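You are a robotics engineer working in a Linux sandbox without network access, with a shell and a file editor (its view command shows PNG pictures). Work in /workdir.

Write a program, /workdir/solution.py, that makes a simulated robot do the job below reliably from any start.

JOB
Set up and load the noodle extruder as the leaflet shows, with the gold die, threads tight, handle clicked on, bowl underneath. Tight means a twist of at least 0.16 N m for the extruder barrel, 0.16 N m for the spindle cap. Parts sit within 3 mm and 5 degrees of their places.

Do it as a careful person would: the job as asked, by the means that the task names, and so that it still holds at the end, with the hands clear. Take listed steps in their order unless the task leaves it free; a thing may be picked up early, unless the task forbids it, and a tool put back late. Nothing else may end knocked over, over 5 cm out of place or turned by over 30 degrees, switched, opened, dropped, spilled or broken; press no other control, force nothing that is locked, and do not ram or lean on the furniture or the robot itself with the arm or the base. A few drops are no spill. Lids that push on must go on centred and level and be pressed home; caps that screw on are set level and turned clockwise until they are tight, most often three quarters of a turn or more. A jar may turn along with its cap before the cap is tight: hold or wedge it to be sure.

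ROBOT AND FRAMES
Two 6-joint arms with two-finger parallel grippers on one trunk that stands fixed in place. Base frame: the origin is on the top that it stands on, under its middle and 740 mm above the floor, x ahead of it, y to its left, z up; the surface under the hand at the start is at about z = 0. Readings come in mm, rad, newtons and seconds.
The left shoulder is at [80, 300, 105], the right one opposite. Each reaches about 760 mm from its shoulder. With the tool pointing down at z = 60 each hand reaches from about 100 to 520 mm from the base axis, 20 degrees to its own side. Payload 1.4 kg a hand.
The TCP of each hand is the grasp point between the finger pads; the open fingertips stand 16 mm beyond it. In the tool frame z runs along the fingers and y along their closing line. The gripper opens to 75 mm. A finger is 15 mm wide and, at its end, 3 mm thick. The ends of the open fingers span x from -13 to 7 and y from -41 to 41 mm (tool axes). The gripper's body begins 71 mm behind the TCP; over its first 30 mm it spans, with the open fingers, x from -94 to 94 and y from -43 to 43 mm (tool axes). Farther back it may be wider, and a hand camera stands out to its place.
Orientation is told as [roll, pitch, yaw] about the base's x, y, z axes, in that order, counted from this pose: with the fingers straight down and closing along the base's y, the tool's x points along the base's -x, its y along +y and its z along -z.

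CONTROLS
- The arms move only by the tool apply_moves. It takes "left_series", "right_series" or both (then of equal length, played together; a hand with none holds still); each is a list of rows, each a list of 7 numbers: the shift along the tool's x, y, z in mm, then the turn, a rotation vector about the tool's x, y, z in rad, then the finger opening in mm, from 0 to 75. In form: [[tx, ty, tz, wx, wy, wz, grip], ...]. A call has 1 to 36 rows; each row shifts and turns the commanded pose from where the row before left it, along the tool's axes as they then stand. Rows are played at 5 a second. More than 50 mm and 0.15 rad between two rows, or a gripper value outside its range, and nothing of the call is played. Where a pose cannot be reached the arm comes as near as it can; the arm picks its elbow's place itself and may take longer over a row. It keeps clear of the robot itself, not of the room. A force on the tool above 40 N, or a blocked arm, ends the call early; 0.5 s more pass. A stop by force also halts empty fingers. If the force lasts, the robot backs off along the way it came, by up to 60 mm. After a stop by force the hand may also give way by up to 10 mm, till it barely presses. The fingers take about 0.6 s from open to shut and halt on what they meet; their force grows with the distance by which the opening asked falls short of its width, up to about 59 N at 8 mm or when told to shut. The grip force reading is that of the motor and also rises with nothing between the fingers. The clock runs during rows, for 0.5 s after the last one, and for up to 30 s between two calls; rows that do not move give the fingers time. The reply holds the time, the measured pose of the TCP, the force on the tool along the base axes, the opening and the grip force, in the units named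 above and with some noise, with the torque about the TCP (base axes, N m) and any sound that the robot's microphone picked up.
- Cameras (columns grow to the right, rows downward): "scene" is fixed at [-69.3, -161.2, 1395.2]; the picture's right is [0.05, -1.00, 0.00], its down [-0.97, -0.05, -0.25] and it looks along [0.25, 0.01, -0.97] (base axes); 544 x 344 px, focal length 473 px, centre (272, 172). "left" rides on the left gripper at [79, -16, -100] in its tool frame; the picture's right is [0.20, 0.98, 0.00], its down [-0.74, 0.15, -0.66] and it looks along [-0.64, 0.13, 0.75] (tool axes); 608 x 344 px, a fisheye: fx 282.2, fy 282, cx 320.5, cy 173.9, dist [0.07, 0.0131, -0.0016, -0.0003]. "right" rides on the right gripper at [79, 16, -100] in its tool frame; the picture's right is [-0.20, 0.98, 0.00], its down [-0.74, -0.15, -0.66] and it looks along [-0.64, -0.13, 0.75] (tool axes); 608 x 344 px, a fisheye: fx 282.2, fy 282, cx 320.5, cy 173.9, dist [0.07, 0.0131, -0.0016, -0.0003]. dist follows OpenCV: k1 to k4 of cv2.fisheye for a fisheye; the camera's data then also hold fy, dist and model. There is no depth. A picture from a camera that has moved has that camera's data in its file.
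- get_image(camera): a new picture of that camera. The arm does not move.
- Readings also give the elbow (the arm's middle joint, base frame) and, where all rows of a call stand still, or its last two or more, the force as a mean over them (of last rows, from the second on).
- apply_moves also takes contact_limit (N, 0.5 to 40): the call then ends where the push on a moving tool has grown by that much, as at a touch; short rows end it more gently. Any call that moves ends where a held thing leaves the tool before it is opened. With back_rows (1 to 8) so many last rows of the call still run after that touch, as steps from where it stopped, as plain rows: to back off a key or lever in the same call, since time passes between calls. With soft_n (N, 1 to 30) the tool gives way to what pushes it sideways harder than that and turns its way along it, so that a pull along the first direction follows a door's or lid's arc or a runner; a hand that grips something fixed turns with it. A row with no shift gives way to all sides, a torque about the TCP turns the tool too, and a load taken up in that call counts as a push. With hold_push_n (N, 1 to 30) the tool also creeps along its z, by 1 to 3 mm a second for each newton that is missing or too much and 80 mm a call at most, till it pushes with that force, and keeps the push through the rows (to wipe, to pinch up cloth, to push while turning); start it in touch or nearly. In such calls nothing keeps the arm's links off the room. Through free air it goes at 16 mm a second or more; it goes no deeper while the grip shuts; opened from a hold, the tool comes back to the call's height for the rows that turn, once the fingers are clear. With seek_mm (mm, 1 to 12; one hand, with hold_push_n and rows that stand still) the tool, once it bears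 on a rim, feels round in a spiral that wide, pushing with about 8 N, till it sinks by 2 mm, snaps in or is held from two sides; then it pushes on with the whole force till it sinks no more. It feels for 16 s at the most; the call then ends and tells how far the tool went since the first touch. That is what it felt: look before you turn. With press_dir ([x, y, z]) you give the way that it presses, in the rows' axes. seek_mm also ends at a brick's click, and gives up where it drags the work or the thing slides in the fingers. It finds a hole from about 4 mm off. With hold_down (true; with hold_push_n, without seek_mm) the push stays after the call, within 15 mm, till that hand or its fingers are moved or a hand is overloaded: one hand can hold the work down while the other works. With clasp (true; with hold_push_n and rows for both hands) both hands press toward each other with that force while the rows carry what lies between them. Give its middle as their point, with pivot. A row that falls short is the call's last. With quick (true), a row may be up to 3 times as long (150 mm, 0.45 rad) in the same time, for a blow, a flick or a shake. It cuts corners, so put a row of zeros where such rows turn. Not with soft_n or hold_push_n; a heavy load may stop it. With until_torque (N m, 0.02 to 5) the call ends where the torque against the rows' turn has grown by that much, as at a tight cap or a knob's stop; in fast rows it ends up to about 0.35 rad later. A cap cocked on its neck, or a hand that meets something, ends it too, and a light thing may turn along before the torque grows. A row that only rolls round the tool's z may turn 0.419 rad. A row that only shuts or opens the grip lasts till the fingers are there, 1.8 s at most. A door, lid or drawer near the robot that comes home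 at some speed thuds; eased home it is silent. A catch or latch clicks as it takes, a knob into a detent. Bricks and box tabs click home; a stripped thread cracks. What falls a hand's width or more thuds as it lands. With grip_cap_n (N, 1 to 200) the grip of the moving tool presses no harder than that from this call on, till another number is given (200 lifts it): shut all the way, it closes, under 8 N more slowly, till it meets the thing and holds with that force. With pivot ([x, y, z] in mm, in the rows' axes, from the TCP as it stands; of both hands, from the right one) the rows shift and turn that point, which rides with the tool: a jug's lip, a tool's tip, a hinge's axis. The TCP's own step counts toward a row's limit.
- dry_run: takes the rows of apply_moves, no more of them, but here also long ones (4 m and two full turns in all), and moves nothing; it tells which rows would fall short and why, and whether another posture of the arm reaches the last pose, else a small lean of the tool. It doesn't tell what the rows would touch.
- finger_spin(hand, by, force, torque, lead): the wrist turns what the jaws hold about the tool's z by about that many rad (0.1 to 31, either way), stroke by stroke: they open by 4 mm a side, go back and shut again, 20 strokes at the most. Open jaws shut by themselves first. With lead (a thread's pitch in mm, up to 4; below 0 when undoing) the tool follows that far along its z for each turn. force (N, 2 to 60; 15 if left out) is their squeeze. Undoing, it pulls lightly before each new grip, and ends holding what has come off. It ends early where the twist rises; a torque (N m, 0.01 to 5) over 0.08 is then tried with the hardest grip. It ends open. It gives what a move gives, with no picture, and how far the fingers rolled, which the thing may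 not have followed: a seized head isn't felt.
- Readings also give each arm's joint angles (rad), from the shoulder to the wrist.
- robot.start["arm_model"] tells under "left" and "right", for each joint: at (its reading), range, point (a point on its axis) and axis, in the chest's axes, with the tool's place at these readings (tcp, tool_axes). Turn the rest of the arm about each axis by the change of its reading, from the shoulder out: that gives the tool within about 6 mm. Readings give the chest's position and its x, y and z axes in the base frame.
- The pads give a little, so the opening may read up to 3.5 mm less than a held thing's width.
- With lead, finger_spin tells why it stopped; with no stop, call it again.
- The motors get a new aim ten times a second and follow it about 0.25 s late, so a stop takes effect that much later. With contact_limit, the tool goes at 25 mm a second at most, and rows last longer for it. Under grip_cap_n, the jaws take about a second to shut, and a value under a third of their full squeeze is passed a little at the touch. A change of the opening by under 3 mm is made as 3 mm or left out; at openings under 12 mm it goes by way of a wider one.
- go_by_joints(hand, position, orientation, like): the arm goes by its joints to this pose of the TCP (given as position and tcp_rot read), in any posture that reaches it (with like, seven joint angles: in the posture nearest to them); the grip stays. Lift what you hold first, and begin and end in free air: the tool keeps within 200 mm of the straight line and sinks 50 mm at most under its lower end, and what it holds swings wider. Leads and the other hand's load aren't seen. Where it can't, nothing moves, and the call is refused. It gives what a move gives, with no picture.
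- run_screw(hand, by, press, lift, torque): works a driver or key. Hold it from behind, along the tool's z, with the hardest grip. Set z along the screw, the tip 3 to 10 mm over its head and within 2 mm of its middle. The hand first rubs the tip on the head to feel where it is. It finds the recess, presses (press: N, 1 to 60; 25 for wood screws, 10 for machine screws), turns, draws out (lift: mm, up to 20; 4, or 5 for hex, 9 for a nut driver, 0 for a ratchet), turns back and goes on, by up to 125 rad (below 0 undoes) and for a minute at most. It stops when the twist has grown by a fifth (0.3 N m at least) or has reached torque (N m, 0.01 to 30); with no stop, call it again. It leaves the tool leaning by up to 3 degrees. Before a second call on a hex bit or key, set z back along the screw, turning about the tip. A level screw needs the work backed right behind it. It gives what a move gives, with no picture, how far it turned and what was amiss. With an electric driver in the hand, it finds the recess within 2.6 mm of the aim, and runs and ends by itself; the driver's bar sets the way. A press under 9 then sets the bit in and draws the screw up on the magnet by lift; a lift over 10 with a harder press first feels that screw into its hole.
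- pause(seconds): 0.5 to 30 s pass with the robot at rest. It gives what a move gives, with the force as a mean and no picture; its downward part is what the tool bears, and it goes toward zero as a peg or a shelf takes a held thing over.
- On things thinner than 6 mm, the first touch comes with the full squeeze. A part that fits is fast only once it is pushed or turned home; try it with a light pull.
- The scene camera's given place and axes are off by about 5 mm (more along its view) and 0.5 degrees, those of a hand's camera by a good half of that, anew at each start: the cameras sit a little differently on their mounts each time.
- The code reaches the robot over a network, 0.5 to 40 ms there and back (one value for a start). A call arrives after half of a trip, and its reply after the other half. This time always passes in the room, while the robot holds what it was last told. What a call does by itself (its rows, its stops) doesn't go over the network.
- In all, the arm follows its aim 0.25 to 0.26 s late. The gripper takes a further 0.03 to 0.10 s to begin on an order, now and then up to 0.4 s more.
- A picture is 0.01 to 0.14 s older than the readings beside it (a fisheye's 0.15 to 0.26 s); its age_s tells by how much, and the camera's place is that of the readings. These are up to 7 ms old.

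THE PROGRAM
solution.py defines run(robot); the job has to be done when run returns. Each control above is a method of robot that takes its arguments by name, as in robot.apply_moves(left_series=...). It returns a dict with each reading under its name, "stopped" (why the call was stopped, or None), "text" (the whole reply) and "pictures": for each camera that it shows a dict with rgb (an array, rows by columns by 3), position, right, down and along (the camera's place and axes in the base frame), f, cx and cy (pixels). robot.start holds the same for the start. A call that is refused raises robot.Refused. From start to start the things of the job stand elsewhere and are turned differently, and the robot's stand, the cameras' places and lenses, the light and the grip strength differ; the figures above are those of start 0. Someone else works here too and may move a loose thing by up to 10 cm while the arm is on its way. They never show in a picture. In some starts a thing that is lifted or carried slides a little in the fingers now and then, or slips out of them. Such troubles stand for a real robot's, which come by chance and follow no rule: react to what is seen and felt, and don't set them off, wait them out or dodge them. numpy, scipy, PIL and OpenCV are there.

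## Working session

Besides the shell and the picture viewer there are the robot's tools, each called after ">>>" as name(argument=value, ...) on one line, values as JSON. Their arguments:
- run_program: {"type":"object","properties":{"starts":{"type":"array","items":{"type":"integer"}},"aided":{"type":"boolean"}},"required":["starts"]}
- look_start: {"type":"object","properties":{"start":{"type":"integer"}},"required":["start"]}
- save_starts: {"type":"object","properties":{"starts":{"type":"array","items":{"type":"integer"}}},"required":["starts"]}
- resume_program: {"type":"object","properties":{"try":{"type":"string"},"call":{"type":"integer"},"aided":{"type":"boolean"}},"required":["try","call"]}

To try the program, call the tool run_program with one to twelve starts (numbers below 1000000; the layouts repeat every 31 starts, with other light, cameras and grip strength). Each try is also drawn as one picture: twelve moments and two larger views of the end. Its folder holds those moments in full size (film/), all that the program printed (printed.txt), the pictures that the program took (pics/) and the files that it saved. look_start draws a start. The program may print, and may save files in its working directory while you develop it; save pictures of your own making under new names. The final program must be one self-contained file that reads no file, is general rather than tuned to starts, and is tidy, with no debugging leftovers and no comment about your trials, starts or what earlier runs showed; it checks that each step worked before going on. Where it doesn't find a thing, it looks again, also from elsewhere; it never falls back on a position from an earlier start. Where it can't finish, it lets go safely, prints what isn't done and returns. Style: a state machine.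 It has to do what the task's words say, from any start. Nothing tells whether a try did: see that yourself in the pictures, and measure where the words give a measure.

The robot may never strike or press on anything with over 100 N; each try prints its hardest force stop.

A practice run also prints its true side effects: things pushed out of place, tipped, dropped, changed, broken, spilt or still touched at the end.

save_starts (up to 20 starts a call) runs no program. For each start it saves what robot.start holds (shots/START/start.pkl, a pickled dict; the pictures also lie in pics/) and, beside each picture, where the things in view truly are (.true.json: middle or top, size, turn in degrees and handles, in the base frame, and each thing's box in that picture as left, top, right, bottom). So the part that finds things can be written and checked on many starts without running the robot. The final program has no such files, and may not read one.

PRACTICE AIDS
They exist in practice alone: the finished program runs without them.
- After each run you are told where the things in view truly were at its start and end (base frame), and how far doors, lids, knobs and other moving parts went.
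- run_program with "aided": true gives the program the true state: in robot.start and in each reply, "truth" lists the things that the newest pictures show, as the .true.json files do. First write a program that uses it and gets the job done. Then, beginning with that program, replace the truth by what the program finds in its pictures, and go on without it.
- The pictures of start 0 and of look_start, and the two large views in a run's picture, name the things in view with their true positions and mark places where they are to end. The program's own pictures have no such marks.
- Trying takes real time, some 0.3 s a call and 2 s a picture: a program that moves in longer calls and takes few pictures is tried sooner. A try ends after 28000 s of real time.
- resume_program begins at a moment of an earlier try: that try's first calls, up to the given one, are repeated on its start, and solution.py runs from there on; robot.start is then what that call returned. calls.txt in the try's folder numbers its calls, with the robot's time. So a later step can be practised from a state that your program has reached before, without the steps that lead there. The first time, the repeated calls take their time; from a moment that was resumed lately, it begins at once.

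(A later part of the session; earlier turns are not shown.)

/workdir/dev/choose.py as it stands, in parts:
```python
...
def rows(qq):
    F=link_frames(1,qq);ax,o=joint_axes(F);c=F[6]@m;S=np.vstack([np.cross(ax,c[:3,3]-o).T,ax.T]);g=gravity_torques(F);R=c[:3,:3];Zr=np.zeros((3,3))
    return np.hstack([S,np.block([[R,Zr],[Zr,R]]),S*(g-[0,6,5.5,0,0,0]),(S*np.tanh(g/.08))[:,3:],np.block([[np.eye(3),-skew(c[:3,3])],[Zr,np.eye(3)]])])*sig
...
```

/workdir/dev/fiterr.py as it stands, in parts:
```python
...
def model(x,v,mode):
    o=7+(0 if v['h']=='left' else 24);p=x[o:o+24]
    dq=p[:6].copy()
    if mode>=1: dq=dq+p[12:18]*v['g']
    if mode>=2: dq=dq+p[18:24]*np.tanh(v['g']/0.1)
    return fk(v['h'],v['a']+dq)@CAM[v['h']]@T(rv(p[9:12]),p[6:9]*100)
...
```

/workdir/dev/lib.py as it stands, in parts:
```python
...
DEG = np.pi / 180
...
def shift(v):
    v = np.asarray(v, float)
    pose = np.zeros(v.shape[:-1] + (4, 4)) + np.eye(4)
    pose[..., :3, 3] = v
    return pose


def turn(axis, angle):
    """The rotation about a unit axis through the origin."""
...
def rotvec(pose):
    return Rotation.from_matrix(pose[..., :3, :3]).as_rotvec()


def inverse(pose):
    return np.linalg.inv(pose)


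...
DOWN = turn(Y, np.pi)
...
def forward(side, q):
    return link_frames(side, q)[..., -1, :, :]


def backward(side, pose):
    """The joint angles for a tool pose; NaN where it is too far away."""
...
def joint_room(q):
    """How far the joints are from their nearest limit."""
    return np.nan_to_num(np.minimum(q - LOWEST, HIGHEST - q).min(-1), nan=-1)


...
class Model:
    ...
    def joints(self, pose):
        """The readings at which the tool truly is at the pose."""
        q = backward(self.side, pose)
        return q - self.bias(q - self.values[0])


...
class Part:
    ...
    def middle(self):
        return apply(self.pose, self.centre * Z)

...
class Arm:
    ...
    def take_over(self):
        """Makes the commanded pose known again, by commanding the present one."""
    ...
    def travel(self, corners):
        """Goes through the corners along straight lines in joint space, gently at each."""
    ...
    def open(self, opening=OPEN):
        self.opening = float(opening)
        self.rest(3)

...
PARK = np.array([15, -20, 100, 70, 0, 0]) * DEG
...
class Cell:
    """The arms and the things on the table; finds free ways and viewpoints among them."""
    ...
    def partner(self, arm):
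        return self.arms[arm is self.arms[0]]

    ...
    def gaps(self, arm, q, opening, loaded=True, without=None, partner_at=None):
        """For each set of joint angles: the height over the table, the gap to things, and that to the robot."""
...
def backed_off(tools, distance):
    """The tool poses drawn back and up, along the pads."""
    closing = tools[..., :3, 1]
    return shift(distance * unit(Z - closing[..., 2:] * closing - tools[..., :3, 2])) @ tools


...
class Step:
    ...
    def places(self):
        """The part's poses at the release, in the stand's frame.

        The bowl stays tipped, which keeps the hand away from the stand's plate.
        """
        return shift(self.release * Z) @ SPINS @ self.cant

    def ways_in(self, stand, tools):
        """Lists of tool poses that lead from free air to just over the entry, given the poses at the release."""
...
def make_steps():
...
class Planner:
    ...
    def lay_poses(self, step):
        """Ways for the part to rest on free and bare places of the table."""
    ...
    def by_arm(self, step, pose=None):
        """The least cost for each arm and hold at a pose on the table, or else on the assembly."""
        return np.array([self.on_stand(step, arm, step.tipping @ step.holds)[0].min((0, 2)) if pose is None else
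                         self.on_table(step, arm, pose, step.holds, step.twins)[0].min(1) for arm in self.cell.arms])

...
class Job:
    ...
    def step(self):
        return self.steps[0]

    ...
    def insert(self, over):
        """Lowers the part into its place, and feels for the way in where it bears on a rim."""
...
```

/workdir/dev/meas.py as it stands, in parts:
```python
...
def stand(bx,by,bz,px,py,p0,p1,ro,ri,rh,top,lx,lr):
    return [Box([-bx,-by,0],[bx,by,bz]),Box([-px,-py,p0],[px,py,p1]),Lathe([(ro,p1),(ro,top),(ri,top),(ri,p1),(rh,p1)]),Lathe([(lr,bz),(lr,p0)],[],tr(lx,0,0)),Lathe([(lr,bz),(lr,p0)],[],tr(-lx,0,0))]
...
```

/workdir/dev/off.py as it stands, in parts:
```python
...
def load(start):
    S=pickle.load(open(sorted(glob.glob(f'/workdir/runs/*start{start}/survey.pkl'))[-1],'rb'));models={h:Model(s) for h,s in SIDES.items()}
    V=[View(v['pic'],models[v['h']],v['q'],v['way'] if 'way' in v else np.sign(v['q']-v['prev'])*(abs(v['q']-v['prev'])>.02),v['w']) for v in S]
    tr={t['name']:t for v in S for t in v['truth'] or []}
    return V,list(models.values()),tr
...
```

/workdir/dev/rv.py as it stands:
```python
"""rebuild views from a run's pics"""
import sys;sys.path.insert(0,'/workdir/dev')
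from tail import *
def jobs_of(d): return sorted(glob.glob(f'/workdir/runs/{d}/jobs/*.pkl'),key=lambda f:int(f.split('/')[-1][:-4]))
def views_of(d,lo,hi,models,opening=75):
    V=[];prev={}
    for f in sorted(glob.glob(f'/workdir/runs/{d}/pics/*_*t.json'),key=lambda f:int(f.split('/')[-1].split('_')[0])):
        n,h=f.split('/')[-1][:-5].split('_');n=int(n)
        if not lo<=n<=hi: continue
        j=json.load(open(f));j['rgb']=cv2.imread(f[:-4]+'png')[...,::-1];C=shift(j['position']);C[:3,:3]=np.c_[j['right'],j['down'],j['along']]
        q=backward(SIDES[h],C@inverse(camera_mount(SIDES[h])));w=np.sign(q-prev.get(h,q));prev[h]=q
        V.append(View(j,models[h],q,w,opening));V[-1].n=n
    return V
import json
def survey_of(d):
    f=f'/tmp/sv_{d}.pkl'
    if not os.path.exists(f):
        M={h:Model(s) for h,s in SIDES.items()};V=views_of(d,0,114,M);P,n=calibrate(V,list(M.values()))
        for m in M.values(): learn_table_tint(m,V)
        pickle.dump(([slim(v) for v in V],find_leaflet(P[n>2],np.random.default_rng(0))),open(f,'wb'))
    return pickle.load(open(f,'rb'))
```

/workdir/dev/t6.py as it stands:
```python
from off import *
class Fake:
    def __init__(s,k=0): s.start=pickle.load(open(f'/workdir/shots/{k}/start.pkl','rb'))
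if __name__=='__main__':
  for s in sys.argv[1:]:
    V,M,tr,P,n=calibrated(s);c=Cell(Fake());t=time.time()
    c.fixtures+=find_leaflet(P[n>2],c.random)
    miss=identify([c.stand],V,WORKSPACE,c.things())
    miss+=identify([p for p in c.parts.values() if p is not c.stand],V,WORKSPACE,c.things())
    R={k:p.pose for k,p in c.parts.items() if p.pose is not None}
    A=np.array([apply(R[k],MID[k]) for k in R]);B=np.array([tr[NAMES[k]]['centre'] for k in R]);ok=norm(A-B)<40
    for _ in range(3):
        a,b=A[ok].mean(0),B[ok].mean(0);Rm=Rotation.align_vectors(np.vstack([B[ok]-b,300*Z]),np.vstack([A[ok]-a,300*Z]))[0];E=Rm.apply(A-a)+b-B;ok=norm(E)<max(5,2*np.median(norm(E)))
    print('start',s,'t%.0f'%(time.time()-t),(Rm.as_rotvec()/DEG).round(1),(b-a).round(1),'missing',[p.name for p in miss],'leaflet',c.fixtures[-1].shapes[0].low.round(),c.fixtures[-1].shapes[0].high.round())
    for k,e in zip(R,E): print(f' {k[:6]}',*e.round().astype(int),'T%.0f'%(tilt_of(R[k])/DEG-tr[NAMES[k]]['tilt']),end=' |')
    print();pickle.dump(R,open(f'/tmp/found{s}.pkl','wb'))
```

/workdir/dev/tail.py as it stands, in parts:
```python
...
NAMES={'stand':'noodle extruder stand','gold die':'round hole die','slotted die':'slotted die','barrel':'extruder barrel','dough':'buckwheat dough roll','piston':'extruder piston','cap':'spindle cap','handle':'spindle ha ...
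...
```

```bash
cd /workdir; grep -vE "fit#|settled" runs/046_start71/out.txt | cut -c1-260 | head -30; ls runs/046_start71/jobs runs/046_start73/jobs | tr '\n' ' '; cat dev/t19.py; grep -E "identify" runs/046_start73/out.txt | cut -c1-400
```

```text
[0] == SURVEY gold die t=0 real=0 cpu=0
[114]   identify {'stand': [254.0, 2.0, 7.0]}
[114]   identify {'bowl': [286.0, -397.0, 30.0], 'handle': [293.0, -301.0, 15.0], 'gold die': [388.0, 243.0, 4.0], 'slotted die': [227.0, 441.0, 15.0], 'barrel': [160.0, 312.0, 28.0], 'dough': [313.0, -133.0, 36.0], 'piston': [93.0, -142.0, 9.0], 'cap': [370.0
[117] == PICK gold die t=292 real=474 cpu=66
[117]   plan left lean 35 relay False
[132]   shut left 43.9 (22.9, 0.1)
[135] == CARRY gold die t=318 real=496 cpu=67
[146]   CLOSE#8 gold die c [ -0.4   1.1 138.3] tilt 1.6 true c [ -0.9   1.  137.5] tilt 2 eyes [-104  -77  195] [191 -63 259] [111 156 326]
[149] == SEAT gold die t=349 real=537 cpu=70
[157]   CLOSE#11 gold die c [ -1.7  -1.9 110. ] tilt 1.2 true c [ -1.9  -2.  109.5] tilt 2 eyes [-103  -79  171] [112 155 327] [ 227 -171  195]
[171]   lower 13.7/14.0 off [-0.3 -0.1] F [ 0.5 -1.3  1.1]
[174] == CHECK gold die t=379 real=571 cpu=71
[180]   CLOSE#14 gold die c [-0.5  0.4 92.7] tilt 2.3 true c [-0.9  0.  91.5] tilt 0 eyes [-106   15  290] [ 196 -149  225]
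[180] == PICK barrel t=393 real=585 cpu=74
PICK: no grasp takes the barrel to its place
[180] == RECOVER barrel t=393 real=592 cpu=81
[182] == PICK barrel t=402 real=597 cpu=81
PICK: no grasp takes the barrel to its place
[182] == RECOVER barrel t=402 real=607 cpu=88
[184] == PICK barrel t=411 real=612 cpu=88
PICK: no grasp takes the barrel to its place
[184] == RECOVER barrel t=411 real=620 cpu=95
[186] == PICK barrel t=420 real=625 cpu=95
PICK: no grasp takes the barrel to its place
[186] == RECOVER barrel t=420 real=632 cpu=102
[188] == PICK barrel t=428 real=637 cpu=102
PICK: no grasp takes the barrel to its place
[188] == RECOVER barrel t=428 real=645 cpu=110
[190] == PICK barrel t=437 real=650 cpu=110
[190] END ['barrel', 'dough', 'piston', 'cap', 'handle', 'bowl'] t=437 real=650
runs/046_start71/jobs: 117.pkl 135.pkl 149.pkl 174.pkl 180.pkl 182.pkl 184.pkl 186.pkl 188.pkl 190.pkl  runs/046_start73/jobs: 117.pkl 131.pkl 147.pkl 169.pkl 175.pkl 181.pkl 183.pkl 196.pkl 210.pkl 242.pkl 250.pkl 323.pkl 329.pkl 343.pkl 368.pkl 370.pkl 372.pkl 392.pkl 406.pkl 421.pkl 445.pkl 451.pkl 466.pkl 481.pkl 516.pkl 523.pkl 539.pkl 554.pkl 579.pkl 585.pkl 652.pkl 659.pkl 661.pkl 663.pkl 665.pkl 667.pkl 669.pkl from off import *
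from t6 import Fake
rng=np.random.default_rng(int(sys.argv[1]))
def cell_of(k):
    tr={t['name']:t for f in glob.glob(f'/workdir/shots/{k}/pics/*.true.json') for t in (lambda j:j if isinstance(j,list) else j['things'])(json.load(open(f)))}
    c=Cell(Fake(k))
    for name,p in c.parts.items():
        if NAMES[name] not in tr: continue
        t=tr[NAMES[name]];hd=t['yaw']*DEG if not p.round else rng.uniform(0,6.3)
        R=turn(Z,hd)@turn(Y,t['tilt']*DEG);p.pose=shift(t['centre'])@R@shift(-np.array(MID[name],float))
    t=tr['noodle extruder leaflet'];L=shift(np.array(t['centre'])*[1,1,0])@turn(Z,t['yaw']*DEG)@shift(-96*Y)@turn(X,60*DEG)
    c.fixtures=[fixture('leaflet',[Box([-225,-50,-60],[225,320,2])],L)];return c,tr
if __name__=='__main__':
  for k in sys.argv[2:]:
    c,tr=cell_of(k);P=Planner(c);g=ground_grid(np.array([[130,-330],[450,600]]),20).reshape(-1,3)
    ok=np.ones(len(g),bool)
    for b in('extruder parts board','dough board'):
        if b in tr: t=tr[b];ok&=Box([-165,-65,-9],[165,65,9]).distance(apply(inverse(shift(t['centre'])@turn(Z,t['yaw']*DEG)),g))>50
    P.spots=g[ok];out=[];t0=time.time()
    for st in make_steps():
        p=c.parts[st.name]
        if p.pose is not None:
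            here,home=P.by_arm(st,p.pose),P.by_arm(st);tot=here+home;i=np.unravel_index(tot.argmin(),tot.shape)
            try: arm,tool,rel=P.pick(st);s=f'{st.name[:4]} {arm.name[0]}{i[1]} {tot.min():.1f}'+(' RELAY' if rel else '')
            except Setback as e: s=f'{st.name[:4]} FAIL({here.min():.1f},{home.min():.1f})'
        else: s=st.name[:4]+' ?'
        c.stand.shapes.append(p.at(shift(st.seat*Z)@turn(Z,np.pi/2)));p.pose=None
        if st.fastening is State.SCREW:
            try: a,gr,an=P.stroke(st);s+=f' s{a.name[0]}{len(an)*5}'
            except Setback: s+=' NOSTROKE'
        out.append(s)
    print(k,c.stand.pose[:2,3].round(),'%.0fs'%(time.time()-t0),' | '.join(out),flush=True)
[114]   identify {'stand': [229.0, 70.0, 5.0]}
[114]   identify {'bowl': [255.0, -349.0, 28.0], 'handle': [262.0, -254.0, 15.0], 'gold die': [206.0, 384.0, 14.0], 'slotted die': [283.0, 491.0, 17.0], 'barrel': [333.0, 388.0, 31.0], 'dough': [142.0, -132.0, 17.0], 'piston': [306.0, -170.0, 10.0], 'cap': [431.0, 124.0, 26.0]}
```

```bash
cd /workdir; cat src/55_vision.py; cat src/00_head.py; sed -n 1,58p src/30_kinematics.py
```

```text
# ---------------------------------------------------- finding and measuring

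# Mean and spread of the tints, taken against that of the table in the same camera.
COLOURS = {"table": ((-0.01, 0, -0.1), (0.03, 0.03, 0.4)), "mat": ((-0.12, 0.32, -0.35), (0.08, 0.1, 0.4)),
           "wood": ((0.21, -0.22, -0.05), (0.04, 0.05, 0.25)), "shaded wood": ((0.3, -0.38, -0.5), (0.06, 0.09, 0.3)),
           "brown": ((0.37, -0.16, -0.55), (0.08, 0.07, 0.35)), "gold": ((0.42, -0.8, -0.95), (0.12, 0.25, 0.4)),
           "pale gold": ((0.29, -0.53, -0.55), (0.05, 0.07, 0.35)),
           "dough": ((0.16, -0.13, -0.15), (0.03, 0.04, 0.25)), "white": ((0.09, 0.04, 0.05), (0.025, 0.03, 0.2)),
           "steel": ((0.1, 0.01, -0.5), (0.04, 0.06, 0.5)), "red": ((0.8, -0.08, -0.7), (0.2, 0.12, 0.4))}
WORKSPACE = np.array([[0, -620], [530, 720]])
BOARD = 8.0
TRUNK = fixture("trunk", [Lathe([(0, 0), (65, 0), (65, 10), (20, 10), (20, 300)])] + [
    shape for y in (-300, 300) for shape in (Box([20, y - 105, 0], [105, y + 105, 10]),
                                             Lathe([(0, 0), (50, 0), (50, 150), (0, 150)], at=(60, y, 0)))])


def learn_table_tint(model, views):
    ground = np.mgrid[150:450:10, 0:600:10, 0:1].reshape(3, -1).T * [1, model.side, 1]
    tints = np.vstack([v.sample(v.tint, ground[v.shows(ground)]) for v in views if v.model is model])
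    model.table_tint = np.median(tints[(tints[:, 0] < -0.01) & (np.abs(tints[:, 1] + 0.05) < 0.15)], 0)


def colour_share(view, points, colours):
    """How likely the picture has one of the colours at each point."""
    tint = view.sample(view.tint, points) - view.model.table_tint
    odds = {name: (1 + norm((tint - mean) / spread) ** 2 / 6) ** -4.5 / np.prod(spread) ** 0.7
            for name, (mean, spread) in COLOURS.items()}
    return sum(odds[name] for name in colours) / sum(odds.values())


def visible_edges(view, part, blockers, spacing):
    """Edge points of the part that the view shows, their pixels and their normals in the picture."""
    points, along = part.edges(view.eye, spacing * norm(part.middle - view.eye) / view.focal[0])
    seen = np.flatnonzero(view.shows(points, blockers))
    seen = seen[np.unique(view.project(points[seen]) // (0.6 * spacing) @ [1, 1000], return_index=True)[1]]
    points, pixels = points[seen], view.project(points[seen])
    return points, pixels, unit(view.project(points + 0.1 * along[seen]) - pixels) @ [[0, 1], [-1, 0]]


def nearest_edges(view, pixels, normals, reach):
    """How far along each normal the likeliest edge lies, and how clear it is (0 to 1)."""
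    steps = np.arange(-int(2 * reach) - 3, int(2 * reach) + 4) / 2
    beside = np.array([-1.5, 0, 1.5])[:, None] * (normals @ [[0, 1], [-1, 0]])[:, None, None]
    grid = pixels[:, None, None] + steps[:, None, None] * normals[:, None, None] + beside
    colour = cv2.remap(view.lab, grid.astype(np.float32).reshape(len(pixels), -1, 2), None, cv2.INTER_CUBIC,
                       borderMode=cv2.BORDER_REPLICATE).reshape(len(pixels), len(steps), 3, 3)
    slope = norm((colour[:, 2:] - colour[:, :-2]).mean(2))
    crossing = norm(colour[:, 2:-2, 0] - colour[:, 2:-2, 2]) / 3
    before, here, after, steps = slope[:, :-2], slope[:, 1:-1], slope[:, 2:], steps[2:-2]
    clear = np.maximum(here - crossing, 0) * ((here >= before) & (here > after))
    best = np.arange(len(pixels)), (clear / (clear + 4) * np.exp(-0.5 * (steps / (0.6 * reach)) ** 2)).argmax(1)
    fraction = 0.25 * (before - after)[best] / np.minimum((before - 2 * here + after)[best], -1e-6)
    return steps[best[1]] + np.clip(fraction, -0.25, 0.25), clear[best] ** 2 / (clear[best] ** 2 + 6)


def misfit(pose, prior, point):
    """The shift of the point and the turn that lead from the prior to the pose."""
    change = pose @ inverse(prior)
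    return np.r_[apply(change, point) - point, rotvec(change)]


def fit_edges(parts, spreads, views, slacks, reaches, blockers=()):
    """Moves the parts, and the views within their slack, till their edges match the pictures.

    A spread is (mm, degrees), for all axes or each; a slack is in mm. Returns for each part the share
    of its edge points that found an edge, and the number of these points.
    """
    starts = [part.pose for part in parts] + [view.tool for view in views]
    pivots = [part.middle for part in parts] + [view.eye for view in views]
    spreads = list(spreads) + [(slack + 1e-3, slack / 4 + 1e-3) for slack in slacks]
    prior = np.ravel([(mm * np.ones(3), degrees * DEG * np.ones(3)) for mm, degrees in spreads]) ** -2.0
    poses = list(starts)
    for reach in reaches:
        normal = np.diag(prior)
        gradient = -prior * np.concatenate([misfit(*each) for each in zip(poses, starts, pivots)])
        centres = [apply(pose @ inverse(start), pivot) for pose, start, pivot in zip(poses, starts, pivots)]
        hits, counts = np.zeros(len(parts)), np.zeros(len(parts))
        for (i, part), (j, view) in itertools.product(enumerate(parts), enumerate(views, len(parts))):
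            others = [other for other in parts if other is not part] + list(blockers)
            points, pixels, normals = visible_edges(view, part, others, 3 if reach < 4 else 4)
            if len(points) < 4:
                continue
            offset, clear = nearest_edges(view, pixels, normals, reach)
            rate = np.stack([((view.project(points + 0.1 * axis) - pixels) * normals).sum(1) * 10
                             for axis in np.eye(3)], 1)
            slope = np.c_[rate, np.cross(points - centres[i], rate), -rate, -np.cross(points - centres[j], rate)]
            weight = clear / (1 + (offset / (0.3 * reach)) ** 2) / max(1, reach / 2) ** 2
            index = np.r_[6 * i:6 * i + 6, 6 * j:6 * j + 6]
            normal[np.ix_(index, index)] += slope.T @ (slope * weight[:, None])
            gradient[index] += slope.T @ (weight * offset)
            hits[i] += (clear * np.exp(-(offset / 1.1) ** 2)).sum()
            counts[i] += len(points)
        steps = np.linalg.solve(normal, gradient).reshape(-1, 6)
        poses = [shift(step[:3]) @ about(centre, spin(step[3:])) @ pose
                 for step, centre, pose in zip(steps, centres, poses)]
        for part, pose in zip(parts, poses):
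            part.pose = pose
        for view, pose in zip(views, poses[len(parts):]):
            view.place(pose)
    return hits / (counts + 10), counts


def best_fit(options, spreads, views, slacks, blockers):
    """Fits each list of parts; returns supports and parts of the one whose last part fits best, and moves the views."""
    tries = []
    for parts in options:
        own = [copy(view) for view in views]
        tries.append((fit_edges(parts, spreads, own, slacks, (10, 8, 6, 5, 4, 3, 2, 2), blockers)[0], parts, own))
    supports, parts, moved = max(tries, key=lambda each: each[0][-1])
    for view, other in zip(views, moved):
        view.place(other.tool)
    return supports, parts


def best_views(views, point, count, blockers=()):
    """The nearest views that show the surroundings of the point."""
    around = point + np.vstack([np.eye(3), -np.eye(3)]) * 15
    worth = np.array([view.shows(around, blockers).mean() / norm(point - view.eye) for view in views])
    return [views[i] for i in np.argsort(-worth)[:count] if worth[i] > max(0.3 * worth.max(), 5e-4)]


def resting_poses(part, tilts, headings=18):
    """Ways for the part to lie on a level top at z = 0, with its middle over the origin."""
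    poses = []
    for tilt in tilts:
        lying = turn(Y, tilt * DEG) @ shift(-part.centre * Z)
        lying = shift(-part.at(lying).corners[:, 2].min() * Z) @ lying
        count = headings + 6 if not part.round else 1 if tilt % 180 == 0 else 6 if tilt < 30 else headings
        poses.extend(turn(Z, np.arange(count) * 2 * np.pi / count) @ lying)
    return np.array(poses)


def ground_grid(region, step):
    x, y = (np.arange(low, high, step) for low, high in region.T)
    return np.stack(np.meshgrid(x, y, [0.0], indexing="ij"), -1)[:, :, 0]


def colour_votes(views, masks, points, colours):
    """For each point, the weight of the views that show one of the colours there, and that of all."""
    share, seen = np.zeros((2,) + points.shape[:-1])
    for view, mask in zip(views, masks):
        weight = view.sample(mask, points) * (300 / norm(points - view.eye)) ** 2
        share[weight > 0] += weight[weight > 0] * colour_share(view, points[weight > 0], colours)
        seen += weight
    return share, seen


def coloured_spots(part, views, masks, region, blockers):
    """Free places where the views agree on a patch of the colour and size of one on the part."""
    ground, spots = ground_grid(region, 7), []
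    free = np.all([other.distance(ground + 18 * Z) > 10 for other in blockers], 0)
    for colours, centre, radius in [(part.colours, part.centre, part.radius)] + part.marks:
        heights = apply(resting_poses(part, part.rests), centre * Z[None])[:, 0, 2]
        contrast = np.zeros(ground.shape[:2])
        for height in {round(h / 12) * 12 for h in heights}:
            share, seen = colour_votes(views, masks, ground + (height + BOARD / 2) * Z, colours)
            inner, outer = (ndimage.gaussian_filter(share, s * radius / 7)
                            / (ndimage.gaussian_filter(seen, s * radius / 7) + 0.3) for s in (0.5, 1.6))
            contrast = np.maximum(contrast, free * (inner - 0.8 * outer))
        peaks = (contrast == ndimage.maximum_filter(contrast, 5)) & (contrast > max(0.04, 0.15 * contrast.max()))
        spots.extend(ground[peaks][np.argsort(-contrast[peaks])[:5]])
    return spots


def line_up(part, pose, views, stride, blur):
    """Shifts the pose to where its edges line up best with the pictures; returns a score too."""
    span = np.arange(-4, 5) * stride
    offsets = np.array(list(itertools.product(span, span, (-BOARD / 2, BOARD / 2) if blur < 3 else (0,))))
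    score, total = np.zeros(len(offsets)), 5
    for view in views:
        points, _, normals = visible_edges(view, part.at(pose), (), 7)
        score += (view.sample(view.grain(blur), points + offsets[:, None]) @ (normals @ [1, -1j]) ** 2).real
        total += len(points)
    return score.max() / total, shift(offsets[score.argmax()]) @ pose


def rough_poses(part, spot, views, breadth):
    """The likeliest ways for the part to rest near the spot, with their scores."""
    extent = min(120, max(norm(shape.corners - part.centre * Z).max() for shape in part.shapes))
    coarse = []
    for tilt in part.rests:
        tried = [line_up(part, pose, views, extent / 8, 3 if extent < 45 else 5)
                 for pose in shift(spot + BOARD / 2 * Z) @ resting_poses(part, [tilt], 9 + 9 * breadth)]
        coarse += sorted(tried, key=first)[-breadth * max(2, 6 // len(part.rests)):]
    return [max((line_up(part, about(part.at(pose).middle, turn(Z, angle * DEG)) @ pose, views, 1 + extent / 40, 2)
                 for angle in (-7, -3.5, 0, 3.5, 7)), key=first) for _, pose in coarse]


def colour_match(part, views):
    inside = apply(part.pose, part.centre * Z + part.radius * 0.6 * np.vstack([np.eye(3), -np.eye(3)]) * [1, 1, 0.3])
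    shares = np.concatenate([colour_share(view, inside[view.shows(inside)], part.colours) for view in views])
    return shares.sum() / (len(shares) + 1)


def search(part, views, masks, region, blockers, breadth):
    """Fitted guesses at the part's pose within the region, as (merit, part), the best first."""
    guesses, found = [], []
    for spot in coloured_spots(part, views, masks, region, blockers):
        near = best_views(views, spot + 25 * Z, 3 + breadth, blockers)
        guesses += [(score * (0.25 + colour_match(part.at(pose), near)), part.at(pose))
                    for score, pose in rough_poses(part, spot, near, breadth)
                    if near and not any(map(part.at(pose).overlaps, blockers))]
    for _, guess in sorted(guesses, key=first, reverse=True)[:8 * breadth]:
        near = [copy(view) for view in best_views(views, guess.middle, 6, blockers)]
        if near:
            support = fit_edges([guess], [(8, 12)], near, [1.0] * len(near), (8, 6, 5, 4, 3, 2.5, 2, 2), blockers)[0][0]
            found.append((support * min(1, 0.4 + 1.5 * colour_match(guess, near)), guess))
    return sorted(found, key=first, reverse=True)


def identify(parts, views, region, blockers):
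    """Finds the parts in the views, no two at one place; returns those that were not found.

    A second pass is broader and less strict, and also allows for parts that have toppled.
    """
    missing, blockers = list(parts), [*blockers, TRUNK]
    for least, breadth in ((0.52, 1), (0.4, 3)):
        masks = [view.past(blockers) for view in views if missing]
        guesses = [(merit, part, guess) for part in missing for merit, guess in search(
            replace(part, rests=part.rests + (breadth > 1) * part.falls), views, masks, region, blockers, breadth)]
        for merit, part, guess in sorted(guesses, key=first, reverse=True):
            if part in missing and merit > least and not any(map(guess.overlaps, blockers)):
                part.pose = guess.pose
                missing.remove(part)
                blockers.append(part)
    return missing


def find_leaflet(points, random):
    """The slab under the slanted sheet of feature points behind the parts, if there is one."""
    points = points[((points > [300, -600, 40]) & (points < [750, 600, 400])).all(1)]
    if len(points) < 30:
        return []
    a, b, c = points[random.integers(len(points), size=(3, 200))]
    normals = unit(np.cross(b - a, c - a))
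    inliers = (np.abs(((points[:, None] - a) * normals).sum(-1)) < 3) & (norm(normals) > 0.5)
    sheet = points[inliers[:, inliers.sum(0).argmax()]]
    normal = np.linalg.svd(sheet - sheet.mean(0), full_matrices=False)[2][2]
    normal = normal * -np.sign(normal[0])
    pose = shift(sheet.mean(0))
    pose[:3, :3] = np.c_[unit(np.cross(Z, normal)), unit(np.cross(normal, np.cross(Z, normal))), normal]
    low, high = np.percentile(apply(inverse(pose), sheet), (0.5, 99.5), axis=0)
    return [fixture("leaflet", [Box([low[0] - 30, low[1] - 100, -60], [high[0] + 30, high[1] + 30, 2])], pose)]


def bare_spots(views, height):
    """Points of the table (at z = 0) with nothing but table or mat around them."""
    ground = ground_grid(np.array([[70, -390], [500, 660]]), 10)
    share, seen = colour_votes(views, [view.free for view in views], ground + height * Z, ("table", "mat"))
    bare = ndimage.gaussian_filter(share, 1) > 0.5 * ndimage.gaussian_filter(seen, 1) + 0.1
    return ground[ndimage.distance_transform_edt(np.pad(bare, 1))[1:-1, 1:-1] > 5.5]
"""Sets up and loads the noodle extruder in the order of its leaflet.

The hand cameras survey the table, which also calibrates the arms. Parts are
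found and measured by fitting edge models to the pictures. A state machine then
takes each part through finding, picking, placing, fastening and checking.

Lengths are in mm, angles in rad, forces in N. A pose is a 4 x 4 matrix; most
functions also take whole stacks of them.
"""
import itertools
from contextlib import suppress
from copy import copy
from dataclasses import dataclass, field, replace
from enum import Enum, auto
from functools import cached_property
from operator import itemgetter

import cv2
import numpy as np
from scipy import ndimage, sparse
from scipy.sparse.csgraph import connected_components, dijkstra
from scipy.spatial import ConvexHull
from scipy.spatial.distance import cdist
from scipy.spatial.transform import Rotation

DEG = np.pi / 180
X, Y, Z = np.eye(3)
first = itemgetter(0)


class Setback(Exception):
    """A move or a check did not come out as planned."""
# ---------------------------------------------------------------- kinematics

SIDES = {"left": 1.0, "right": -1.0}
DOWN = turn(Y, np.pi)
TOOL = DOWN @ shift([44, 0, 166.3])
LOWEST = np.array([-2.58, -1.536, 0.5, -1.536, -1.536, -2.059])
HIGHEST = np.array([2.58, 2.059, 3.054, 1.536, 1.536, 2.059])
STIFFNESS = np.array([80, 80, 80, 10, 10, 10.0])  # N m / rad
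JOINT_AXES = np.array([Z, Y, Y, Y, X, Z])
# Balls that cover the links: the joint that carries each, its place in that joint's frame, and its radius.
LINK_BALLS = np.array([(1, 0, 0, 105, 40), (1, 0, 0, 185, 40), (2, 0, 0, 0, 50), (2, 49, 0, 25, 50), (2, 98, 0, 45, 45),
                       (2, 147, 0, 55, 42), (2, 196, 0, 60, 38), (3, 0, 0, 0, 42), (3, 28, 0, -42, 28),
                       (3, 70, 0, -74, 41), (4, 0, 0, 0, 36)])


def link_frames(side, q):
    """The frames of the six joints and of the tool, stacked along axis -3."""
    offsets = [[60, 300 * side, 105], [20, 0, 0], [0, 0, 264], [245, 0, 60], [0, 0, -74], [0, 0, 0]]
    steps = shift(offsets) @ turn(JOINT_AXES, q - np.array([0, 0, 90, 90, 0, 0]) * DEG)
    frames = list(itertools.accumulate(np.moveaxis(steps, -3, 0), np.matmul))
    return np.stack(frames + [frames[-1] @ TOOL], -3)


def forward(side, q):
    return link_frames(side, q)[..., -1, :, :]


def backward(side, pose):
    """The joint angles for a tool pose; NaN where it is too far away."""
    hand = pose @ inverse(TOOL)
    wrist = hand[..., :3, 3] - [60, 300 * side, 105]
    yaw = heading_of(wrist)
    local = turn(Z, -yaw) @ hand
    pitch = np.arctan2(local[..., 0, 2], local[..., 2, 2])
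    sway = -np.arcsin(np.clip(local[..., 1, 2], -1, 1))
    roll = np.arctan2(local[..., 1, 0], local[..., 1, 1])
    out = norm(wrist[..., :2]) - 20 + 74 * np.sin(pitch)
    up = wrist[..., 2] + 74 * np.cos(pitch)
    forearm = np.hypot(245, 60)
    with np.errstate(invalid="ignore"):
        bend = np.arccos((out ** 2 + up ** 2 - 264 ** 2 - forearm ** 2) / (2 * 264 * forearm))
    lift = np.arctan2(out, up) - np.arctan2(forearm * np.sin(bend), 264 + forearm * np.cos(bend))
    elbow = bend + np.arctan2(60, 245)
    return np.stack([yaw, lift, elbow, (pitch - lift - elbow) % (2 * np.pi) - np.pi, sway, roll], -1)


def joint_room(q):
    """How far the joints are from their nearest limit."""
    return np.nan_to_num(np.minimum(q - LOWEST, HIGHEST - q).min(-1), nan=-1)


def joint_axes(frames):
    """Directions of the joints' axes, and a point on each."""
    return (frames[..., :6, :3, :3] @ JOINT_AXES[..., None])[..., 0], frames[..., :6, :3, 3]


def joint_torques(frames, point, force):
    """The torques (N m) that a force at a point puts on the joints."""
```

```bash
cd /workdir/dev; cat > t52.py <<'E'
from rv import *
for f in sys.argv[1:]:
    job,state,n,truth=pickle.load(open(f'/workdir/runs/{f}.pkl','rb'))
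    P,c=job.planner,job.cell;st={s.name:s for s in make_steps()}[job.step.name];p=c.parts[st.name]
    print(f,st.name,'mid',p.middle.round(),'axis',p.pose[:3,2].round(2),'x',p.pose[:3,0].round(2),'stand',c.stand.pose[:3,3].round(),'table',c.table.round(1),'truth',truth[NAMES[st.name]]['centre'])
    print('here\n',P.by_arm(st,p.pose).round(1));print('home\n',P.by_arm(st).round(1));print('spots',len(P.spots),'lays',len(P.lay_poses(st)))
    for arm in c.arms:
      for name,tools,op in (('here',[backed_off(p.pose@st.twins@st.holds[:,None],d) for d in (0,25,65)],st.opening),('home',st.ways_in(c.stand.pose,c.stand.pose@st.places@st.holds[:,None])[0]+[c.stand.pose@st.places@st.holds[:,None],backed_off(c.stand.pose@st.places@st.holds[:,None],45)],st.width)):
        q=arm.model.joints(np.array(tools));room=joint_room(q).min(0)/DEG
        out=[]
        for h in range(len(st.holds)):
            ok=np.flatnonzero(room[h]>0)
            if not len(ok): out.append('-');continue
            g=c.gaps(arm,q[:,h,ok].reshape(-1,6),op,False,p,[PARK*c.partner(arm).mirror]).reshape(len(tools),-1,3).min(0)
            m=np.c_[room[h,ok]-2.5,g+[2,2,0]];b=m.min(1).argmax();out.append(str(m[b].round().astype(int).tolist()))
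        print(arm.name,name,*out)
E
python3 t52.py 046_start71/jobs/180 046_start73/jobs/659
```

```text
046_start71/jobs/180 barrel mid [160. 312.  28.] axis [ 0.2  -0.98 -0.08] x [-0.01  0.08 -1.  ] stand [252.   3.  -3.] table -3.4 truth [169.0, 311.0, 28.0]
here
 [[inf inf inf inf inf inf inf inf inf inf inf inf inf inf inf inf inf inf inf inf inf inf inf inf inf inf]
 [inf inf inf inf inf inf inf inf inf inf inf inf inf inf inf inf inf inf inf inf inf inf inf inf inf inf]]
home
 [[0.4 0.7 0.3 0.6 0.4 0.9 0.5 inf 0.9 inf 0.3 0.7 0.3 0.6 0.3 0.8 0.5 inf 0.8 inf inf inf inf inf inf inf]
 [0.4 0.7 0.3 0.6 0.4 0.9 0.5 inf 0.9 inf 0.3 0.7 0.3 0.6 0.3 0.9 0.5 inf 0.7 inf inf inf inf inf inf inf]]
spots 403 lays 63
left here [-1, -32, -22, -27] [-1, -64, 14, -66] [0, -7, 0, -10] [3, -57, 49, -67] [0, 8, 50, -8] [2, -19, 78, -76] [-2, 2, 89, -6] [-2, 7, 56, -18] [-1, 2, 83, -7] [0, 7, 42, -17] [-2, -33, -36, -21] - [-1, -8, -14, -7] [-1, -30, 40, -71] [0, 7, 34, -5] [5, -52, 64, -73] [-1, 1, 94, -2] [-2, 6, 62, -17] [-1, 1, 91, -2] [0, 6, 47, -17] [-1, 11, 62, -18] [-2, 5, 15, -6] [-2, -141, 84, -71] [1, 10, 15, -8] [3, -69, 94, -66] [-1, 6, 16, -3]
left home [19, 119, 17, 167] [14, 118, 18, 176] [22, 119, 18, 40] [18, 91, 19, 176] [22, 82, 20, 30] [18, 67, 4, 175] [22, 45, 23, 123] [4, 46, -5, 146] [17, 25, 25, 18] - [32, 133, 31, 140] [13, 134, 31, 44] [37, 131, 32, 155] [14, 105, 32, 183] [35, 96, 34, 38] [15, 81, 8, 179] [24, 59, 27, 123] [3, 60, -8, 148] [17, 39, 36, 19] - - - - - - -
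right here [1, -43, 16, -31] [22, -4, 36, -6] [-2, -38, 62, -30] [11, 14, 52, -55] [3, -34, 90, -65] [26, -11, 76, -78] [4, -38, 92, -92] [3, -30, 61, -74] - - [-2, -44, 14, -30] [37, 1, 23, 0] [-2, -39, 56, -30] [20, 13, 40, -44] [3, -35, 78, -62] [26, -12, 63, -74] [4, -39, 95, -89] [3, -31, 70, -76] - - - - - - - -
right home [18, 120, 17, 166] [13, 117, 18, 176] [24, 119, 18, 40] [16, 91, 19, 174] [22, 82, 20, 29] [4, 66, 5, 174] [23, 44, 23, 127] [1, 45, -5, 143] [17, 25, 25, 21] - [34, 133, 31, 137] [12, 134, 31, 42] [33, 133, 32, 36] [13, 105, 32, 181] [37, 93, 34, 128] [12, 80, 8, 179] [25, 58, 27, 128] [-2, 59, -8, 145] [18, 39, 36, 22] - - - - - - -
046_start73/jobs/659 handle mid [ 262. -254.   15.] axis [0.02 0.02 1.  ] x [ 1.   -0.01 -0.02] stand [229.  70.  -7.] table -5.0 truth [250.0, -251.0, 19.0]
here
 [[inf inf inf inf inf inf inf inf inf inf]
 [inf inf inf inf inf inf inf inf inf inf]]
home
 [[ inf  inf  inf  inf  3.4  inf  1.7  inf  1.2  inf]
 [ inf  inf  inf  inf  6.4  inf  2.6  inf  2.2 10.1]]
spots 392 lays 98
left here - - - - - - - - - -
left home - - [-2, 175, 8, 68] - [4, 173, 8, 79] - [16, 167, 8, 93] [-2, 167, 8, 109] [28, 159, 8, 76] [-2, 171, 8, -13]
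right here [26, 13, 8, -13] - [22, 13, 7, -19] - [18, 13, 7, -23] - [9, 13, 7, -34] - [2, -1, 7, -32] -
right home - - - - [2, 171, 8, 88] - [16, 176, 8, 47] [-1, 174, 8, 2] [33, 177, 8, 43] [1, 173, 8, 152]
```

```bash
cd /workdir; grep -l dry_run dev/*.py; ls runs | head -50 | tr '\n' ' '; grep -rhE "fall short|fell short|out of reach|clear of|itself" runs/*/out.txt runs/*/printed.txt 2>/dev/null | sed -E 's/[-0-9.]+/N/g' | cut -c1-260 | sort | uniq -c | sort -rn | head -30
```

```text
002_start1 004_start0 005_start0 006_start0 007_start0 008_start0 009_start0 010_start0 011_start0 012_start0 013_start0 014_start0 015_start0 016_start0 017_start0 018_start0 019_start0 020_start0 021_start0 022_start0 023_start0 024_start0 025_start0 026_start0 027_start31 027_start32 027_start33 027_start34 027_start35 027_start36 028_start37 028_start38 028_start39 028_start40 028_start41 028_start42 029_start33 029_start38 029_start42 029_start43 029_start44 029_start45 030_start33 030_start38 031_start33 032_start33 033_start33 034_start33 035_start46 035_start53       2 N fine r tN at [ N N  N] e [N N N] [N N N] F [ N N  N] T [N, N, N] w N N  right hand out of reach, approached as far as the arm can: row N (row N: the arm would meet the robot's body; short by N mm and N rad)
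      2 FIND: the right arm fell short
      1 RECOVER: the right arm fell short
      1 RECOVER: a pose is out of reach
      1 N mv r tN at [N N N] e [ N N  N] [N N N] F [N N N] T [N, N, N] w N N  right hand out of reach, approached as far as the arm can: row N (row N: joint N at its end (N is at the shoulder); short by N mm and N rad)
      1 N mv r tN at [ N N  N] e [N N  N ] [N N N] F [N  N N] T [N, N, N] w N N  right hand out of reach, approached as far as the arm can: row N (row N: joint N at its end (N is at the shoulder); short by N mm and N rad)
      1 N mv r tN at [ N N  N] e [N  N  N] [N N  N] F [N N  N] T [N, N, N] w N N  right hand out of reach, approached as far as the arm can: row N (row N: the arm would meet the robot's body; short by N mm and N rad)
      1 N mv r tN at [ N N   N] e [ N  N N] [ N  N N] F [N  N N] T [N, N, N] w N N  right hand out of reach, approached as far as the arm can: row N (row N: the arm would meet the robot's body; short by N mm and N rad)
      1 N mv l tN at [N N N] e [N N  N] [ N N  N] F [N  N  N] T [N, N, N] w N N  left hand out of reach, approached as far as the arm can: row N (row N: joint N at its end (N is at the shoulder); short by N mm and N rad)
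      1 N mv l tN at [N N N] e [ N  N N] [N N N] F [N  N N] T [N, N, N] w N N  left hand out of reach, approached as far as the arm can: row N (row N: joint N at its end (N is at the shoulder); short by N mm and N rad)
      1 N mv l tN at [N  N N] e [N N N] [N N  N ] F [N  N  N] T [N, N, N] w N N  left hand out of reach, approached as far as the arm can: row N (row N: joint N at its end (N is at the shoulder); short by N mm and N rad)
      1 N fine r tN at [ N N  N] e [N N N] [N N N] F [ N  N  N] T [N, N, N] w N N  right hand out of reach, approached as far as the arm can: row N (row N: the arm would meet the robot's body; short by N mm and N rad)
      1 N fine r tN at [ N N  N] e [N N N] [N  N N] F [ N N  N] T [N, N, N] w N N  right hand out of reach, approached as far as the arm can: row N (row N: the arm would meet the robot's body; short by N mm and N rad)
      1 N fine r tN at [ N N  N] e [N N  N] [N N N] F [N N   N] T [N, N, N] w N N  right hand out of reach, approached as far as the arm can: row N (row N: the arm would meet the robot's body; short by N mm and N rad)
      1 N fine r tN at [ N N  N] e [N N  N ] [N N N] F [N N  N] T [N, N, N] w N N  right hand out of reach, approached as far as the arm can: row N (row N: the arm would meet the robot's body; short by N mm and N rad)
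```

```bash
cd /workdir; grep -rl "dry" runs/*/calls.txt runs/*/printed.txt runs/*/out.txt 2>/dev/null | head; grep -h -i "dry" -r dev | head; cat src/40_calibration.py | sed -n 1,110p; cat src/10_geometry.py
```

```text
runs/016_start0/calls.txt
# --------------------------------------------------- cameras and calibration

class Model:
    """Where an arm's tool and camera truly are at given joint readings.

    The rows of `values` are: joint offsets, bending per N m, play taken up by
    gravity, play taken up by the last move, and the error of the camera's mount.
    """
    USUAL = np.array([[0, 0.6, 0.3, 0, 0, 0], [0, 0.04, 0.05, 0.19, 0.2, 0], [0, 0, 0, 0.14, 0.19, 0],
                      [-0.11, 0, 0, 0, -0.05, -0.06], [0] * 6]) * DEG
    SPREAD = np.array([[1.5, 0.6, 0.5, 3.5, 2, 3], [1e-3, 0.02, 0.04, 0.07, 0.08, 0.05],
                       [1e-3, 1e-3, 1e-3, 0.05, 0.05, 0.03], [0.04, 1e-3, 1e-3, 0.03, 0.03, 0.03],
                       [2.5 / DEG, 2.5 / DEG, 3.5 / DEG, 0.3, 0.3, 0.3]]) * DEG

    def __init__(self, side):
        self.side, self.table_tint = side, np.zeros(3)
        self.set_values(self.USUAL)

    def set_values(self, values):
        self.values = values
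        self.mount = camera_mount(self.side) @ shift(values[4, :3]) @ spin(values[4, 3:])

    def terms(self, q, way=0):
        load = gravity_torques(link_frames(self.side, q + self.values[0]))
        return np.stack([np.ones_like(q), load - [0, 6, 5.5, 0, 0, 0], np.tanh(load / 0.08),
                         way * (np.abs(load) < 0.15)], -2)

    def bias(self, q, way=0):
        return (self.values[:4] * self.terms(q, way)).sum(-2)

    def frames(self, q, way=0):
        return link_frames(self.side, q + self.bias(q, way))

    def tool(self, q, way=0):
        return self.frames(q, way)[..., -1, :, :]

    def joints(self, pose):
        """The readings at which the tool truly is at the pose."""
        q = backward(self.side, pose)
        return q - self.bias(q - self.values[0])


class View:
    """A hand camera's picture and the state of its arm at the time."""

    def __init__(self, picture, model, q, way, opening):
        self.rgb = np.ascontiguousarray(picture["rgb"], np.uint8)
        self.focal = np.array([picture["f"], picture["fy"]])
        self.centre, self.bend = np.array([picture["cx"], picture["cy"]]), picture["dist"]
        self.size = np.array(self.rgb.shape[1::-1])
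        self.model, self.q, self.way = model, q, way
        self.hand, self.grains = hand_solids(opening, 1.3), {}
        self.place(model.tool(q, way))

    def place(self, tool):
        self.tool, self.camera = tool, tool @ self.model.mount
        self.eye = self.camera[:3, 3]

    def stretch(self, angle):
        return 1 + angle ** 2 * np.polyval(self.bend[::-1], angle ** 2)

    def project(self, points):
        local = (points - self.eye) @ self.camera[:3, :3]
        off_axis = norm(local[..., :2]) + 1e-9
        angle = np.minimum(np.arctan2(off_axis, local[..., 2]), 1.5)
        return self.centre + self.focal * local[..., :2] * (angle * self.stretch(angle) / off_axis)[..., None]

    def rays(self, pixels):
        """Unit directions in the camera's frame."""
        flat = (pixels - self.centre) / self.focal
        angle = norm(flat)
        for _ in range(8):
            angle = norm(flat) / self.stretch(angle)
        return np.c_[unit(flat) * np.sin(angle)[:, None], np.cos(angle)]

    def sample(self, image, points):
        """The values of an image of this view at the points; zero outside of it."""
        pixels = self.project(points)
        column, row = np.moveaxis(np.clip(pixels + 0.5, 0, self.size - 1).astype(int), -1, 0)
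        values = image[row, column]
        values[((pixels < 0) | (pixels > self.size - 1)).any(-1)] = 0
        return values

    def shows(self, points, blockers=()):
        """Which points lie in the picture, and not behind the hand or a blocker."""
        pixels = self.project(points)
        inside = ((pixels > 3) & (pixels < self.size - 4)).all(1) & (norm(pixels - self.centre) < 325)
        local = apply(inverse(self.tool), points)
        return inside & ~np.any([solid.hides(self.model.mount[:3, 3], local) for solid in self.hand]
                                + [other.hides(self.eye, points) for other in blockers], 0)

    def past(self, blockers, step=8):
        """The mask of the pixels that look past the hand and the blockers, down to the table."""
        grid = np.mgrid[step // 2:self.size[0]:step, step // 2:self.size[1]:step].T
        rays = self.rays(grid.reshape(-1, 2)) @ self.camera[:3, :3].T
        far = self.eye + rays * self.eye[2] / np.maximum(-rays[:, 2:], 0.2)
        return self.shows(far, blockers).reshape(grid.shape[:2]).astype(np.uint8).repeat(step, 0).repeat(step, 1)

    @cached_property
    def free(self):
        return self.past((), 4)

    @cached_property
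    def lab(self):
        return cv2.cvtColor(self.rgb.astype(np.float32) / 255, cv2.COLOR_RGB2Lab) * np.float32([1, 1.5, 1.5])

    @cached_property
    def tint(self):
        """Logarithms of red over green, blue over green, and green."""
        red, green, blue = cv2.split(np.log(cv2.GaussianBlur(self.rgb.astype(np.float32), (0, 0), 0.8) + 6))
# ------------------------------------------------------------------ geometry

def norm(v):
    return np.sqrt((v * v).sum(-1))


def unit(v):
    return v / (norm(v)[..., None] + 1e-12)


def skew(v):
    s = np.zeros(v.shape + (3,))
    s[..., 2, 1], s[..., 0, 2], s[..., 1, 0] = v[..., 0], v[..., 1], v[..., 2]
    return s - np.swapaxes(s, -1, -2)


def shift(v):
    v = np.asarray(v, float)
    pose = np.zeros(v.shape[:-1] + (4, 4)) + np.eye(4)
    pose[..., :3, 3] = v
    return pose


def turn(axis, angle):
    """The rotation about a unit axis through the origin."""
    angle, k = np.asarray(angle, float)[..., None, None], skew(axis)
    matrix = np.sin(angle) * k + (1 - np.cos(angle)) * (k @ k)
    pose = np.zeros(matrix.shape[:-2] + (4, 4)) + np.eye(4)
    pose[..., :3, :3] += matrix
    return pose


def spin(vector):
    return turn(unit(vector), norm(vector))


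def rotvec(pose):
    return Rotation.from_matrix(pose[..., :3, :3]).as_rotvec()


def inverse(pose):
    return np.linalg.inv(pose)


def apply(pose, points):
    return np.asarray(points, float) @ np.swapaxes(pose[..., :3, :3], -1, -2) + (
        pose[..., None, :3, 3] if pose.ndim > 2 else pose[:3, 3])


def about(point, pose):
    """The same rotation, about an axis through the point."""
    return shift(point) @ pose @ shift(-np.asarray(point))


def between(a, b):
    """The shortest rotation that takes direction a to direction b."""
    axis = np.cross(a, b)
    return turn(unit(axis) if norm(axis) > 1e-9 else X, np.arctan2(norm(axis), a @ b))


def line(a, b, step):
    """Poses along the straight way from a to b, without a."""
    twist, way = rotvec(inverse(a) @ b), b[:3, 3] - a[:3, 3]
    count = int(np.ceil(max(norm(way), 300 * norm(twist), 1e-3) / step))
    t = np.arange(1, count + 1)[:, None] / count
    return shift(t * way) @ a @ spin(t * twist)


def tilt_of(pose):
    return np.arccos(np.clip(pose[..., 2, 2], -1, 1))


def heading_of(vector):
    return np.arctan2(vector[..., 1], vector[..., 0])


def segment_distance(points, a, b):
    way = b - a
    t = np.clip(((points - a) * way).sum(-1) / (way * way).sum(-1), 0, 1)
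    return norm(points - a - t[..., None] * way)grep: dev/sfm0.pkl: binary file matches
grep: dev/m1.pkl: binary file matches
grep: dev/sfm0b.pkl: binary file matches
```

```bash
cd /workdir; cat > solution.py <<'E'
import sys;sys.path.insert(0,'/workdir/dev')
from tail import *
def run(robot):
    cell=Cell(robot);rng=np.random.default_rng(1);out=[]
    for a in cell.arms: a.take_over();a.travel([PARK*a.mirror])
    cell.stand.pose=None
    for a in cell.arms:
        n=0
        while n<450:
            N=4000
            pos=np.c_[rng.uniform(40,330,N),rng.uniform(-150,560,N)*a.side,rng.uniform(12,70,N)]
            T=shift(pos)@turn(Z,rng.uniform(0,6.28,N))@turn(Y,rng.uniform(0,100,N)*DEG)@DOWN@turn(Z,rng.choice([0,0,0,180,90,-90],N)*DEG)
            q=backward(a.side,T);q2=backward(a.side,backed_off(T,65));ok=(joint_room(q)>1*DEG)&(joint_room(q2)>1*DEG)
            T,q,q2=T[ok],q[ok],q2[ok];g=cell.gaps(a,q,75);ok=(g[:,0]>0)&(g[:,2]<12)&(g[:,2]>-45)
            for t,qq,q3 in list(zip(T[ok],q[ok],q2[ok]))[:100]:
                path=np.linspace(a.aim,q3,8);poses=np.array([*forward(a.side,path),t])
                st=inverse(poses[:-1])@poses[1:];rows=np.c_[st[:,:3,3],rotvec(st),np.full(len(st),75)].round(5)
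                try: r=robot.dry_run(**{a.name+'_series':rows.tolist()})['text']
                except robot.Refused as e: r='REFUSED '+str(e)
                out.append((a.side,qq,q3,r));n+=1
    pickle.dump(out,open('dry.pkl','wb'))
    for o in out[:12]: print(o[3])
E
```

```text
(no output)
```

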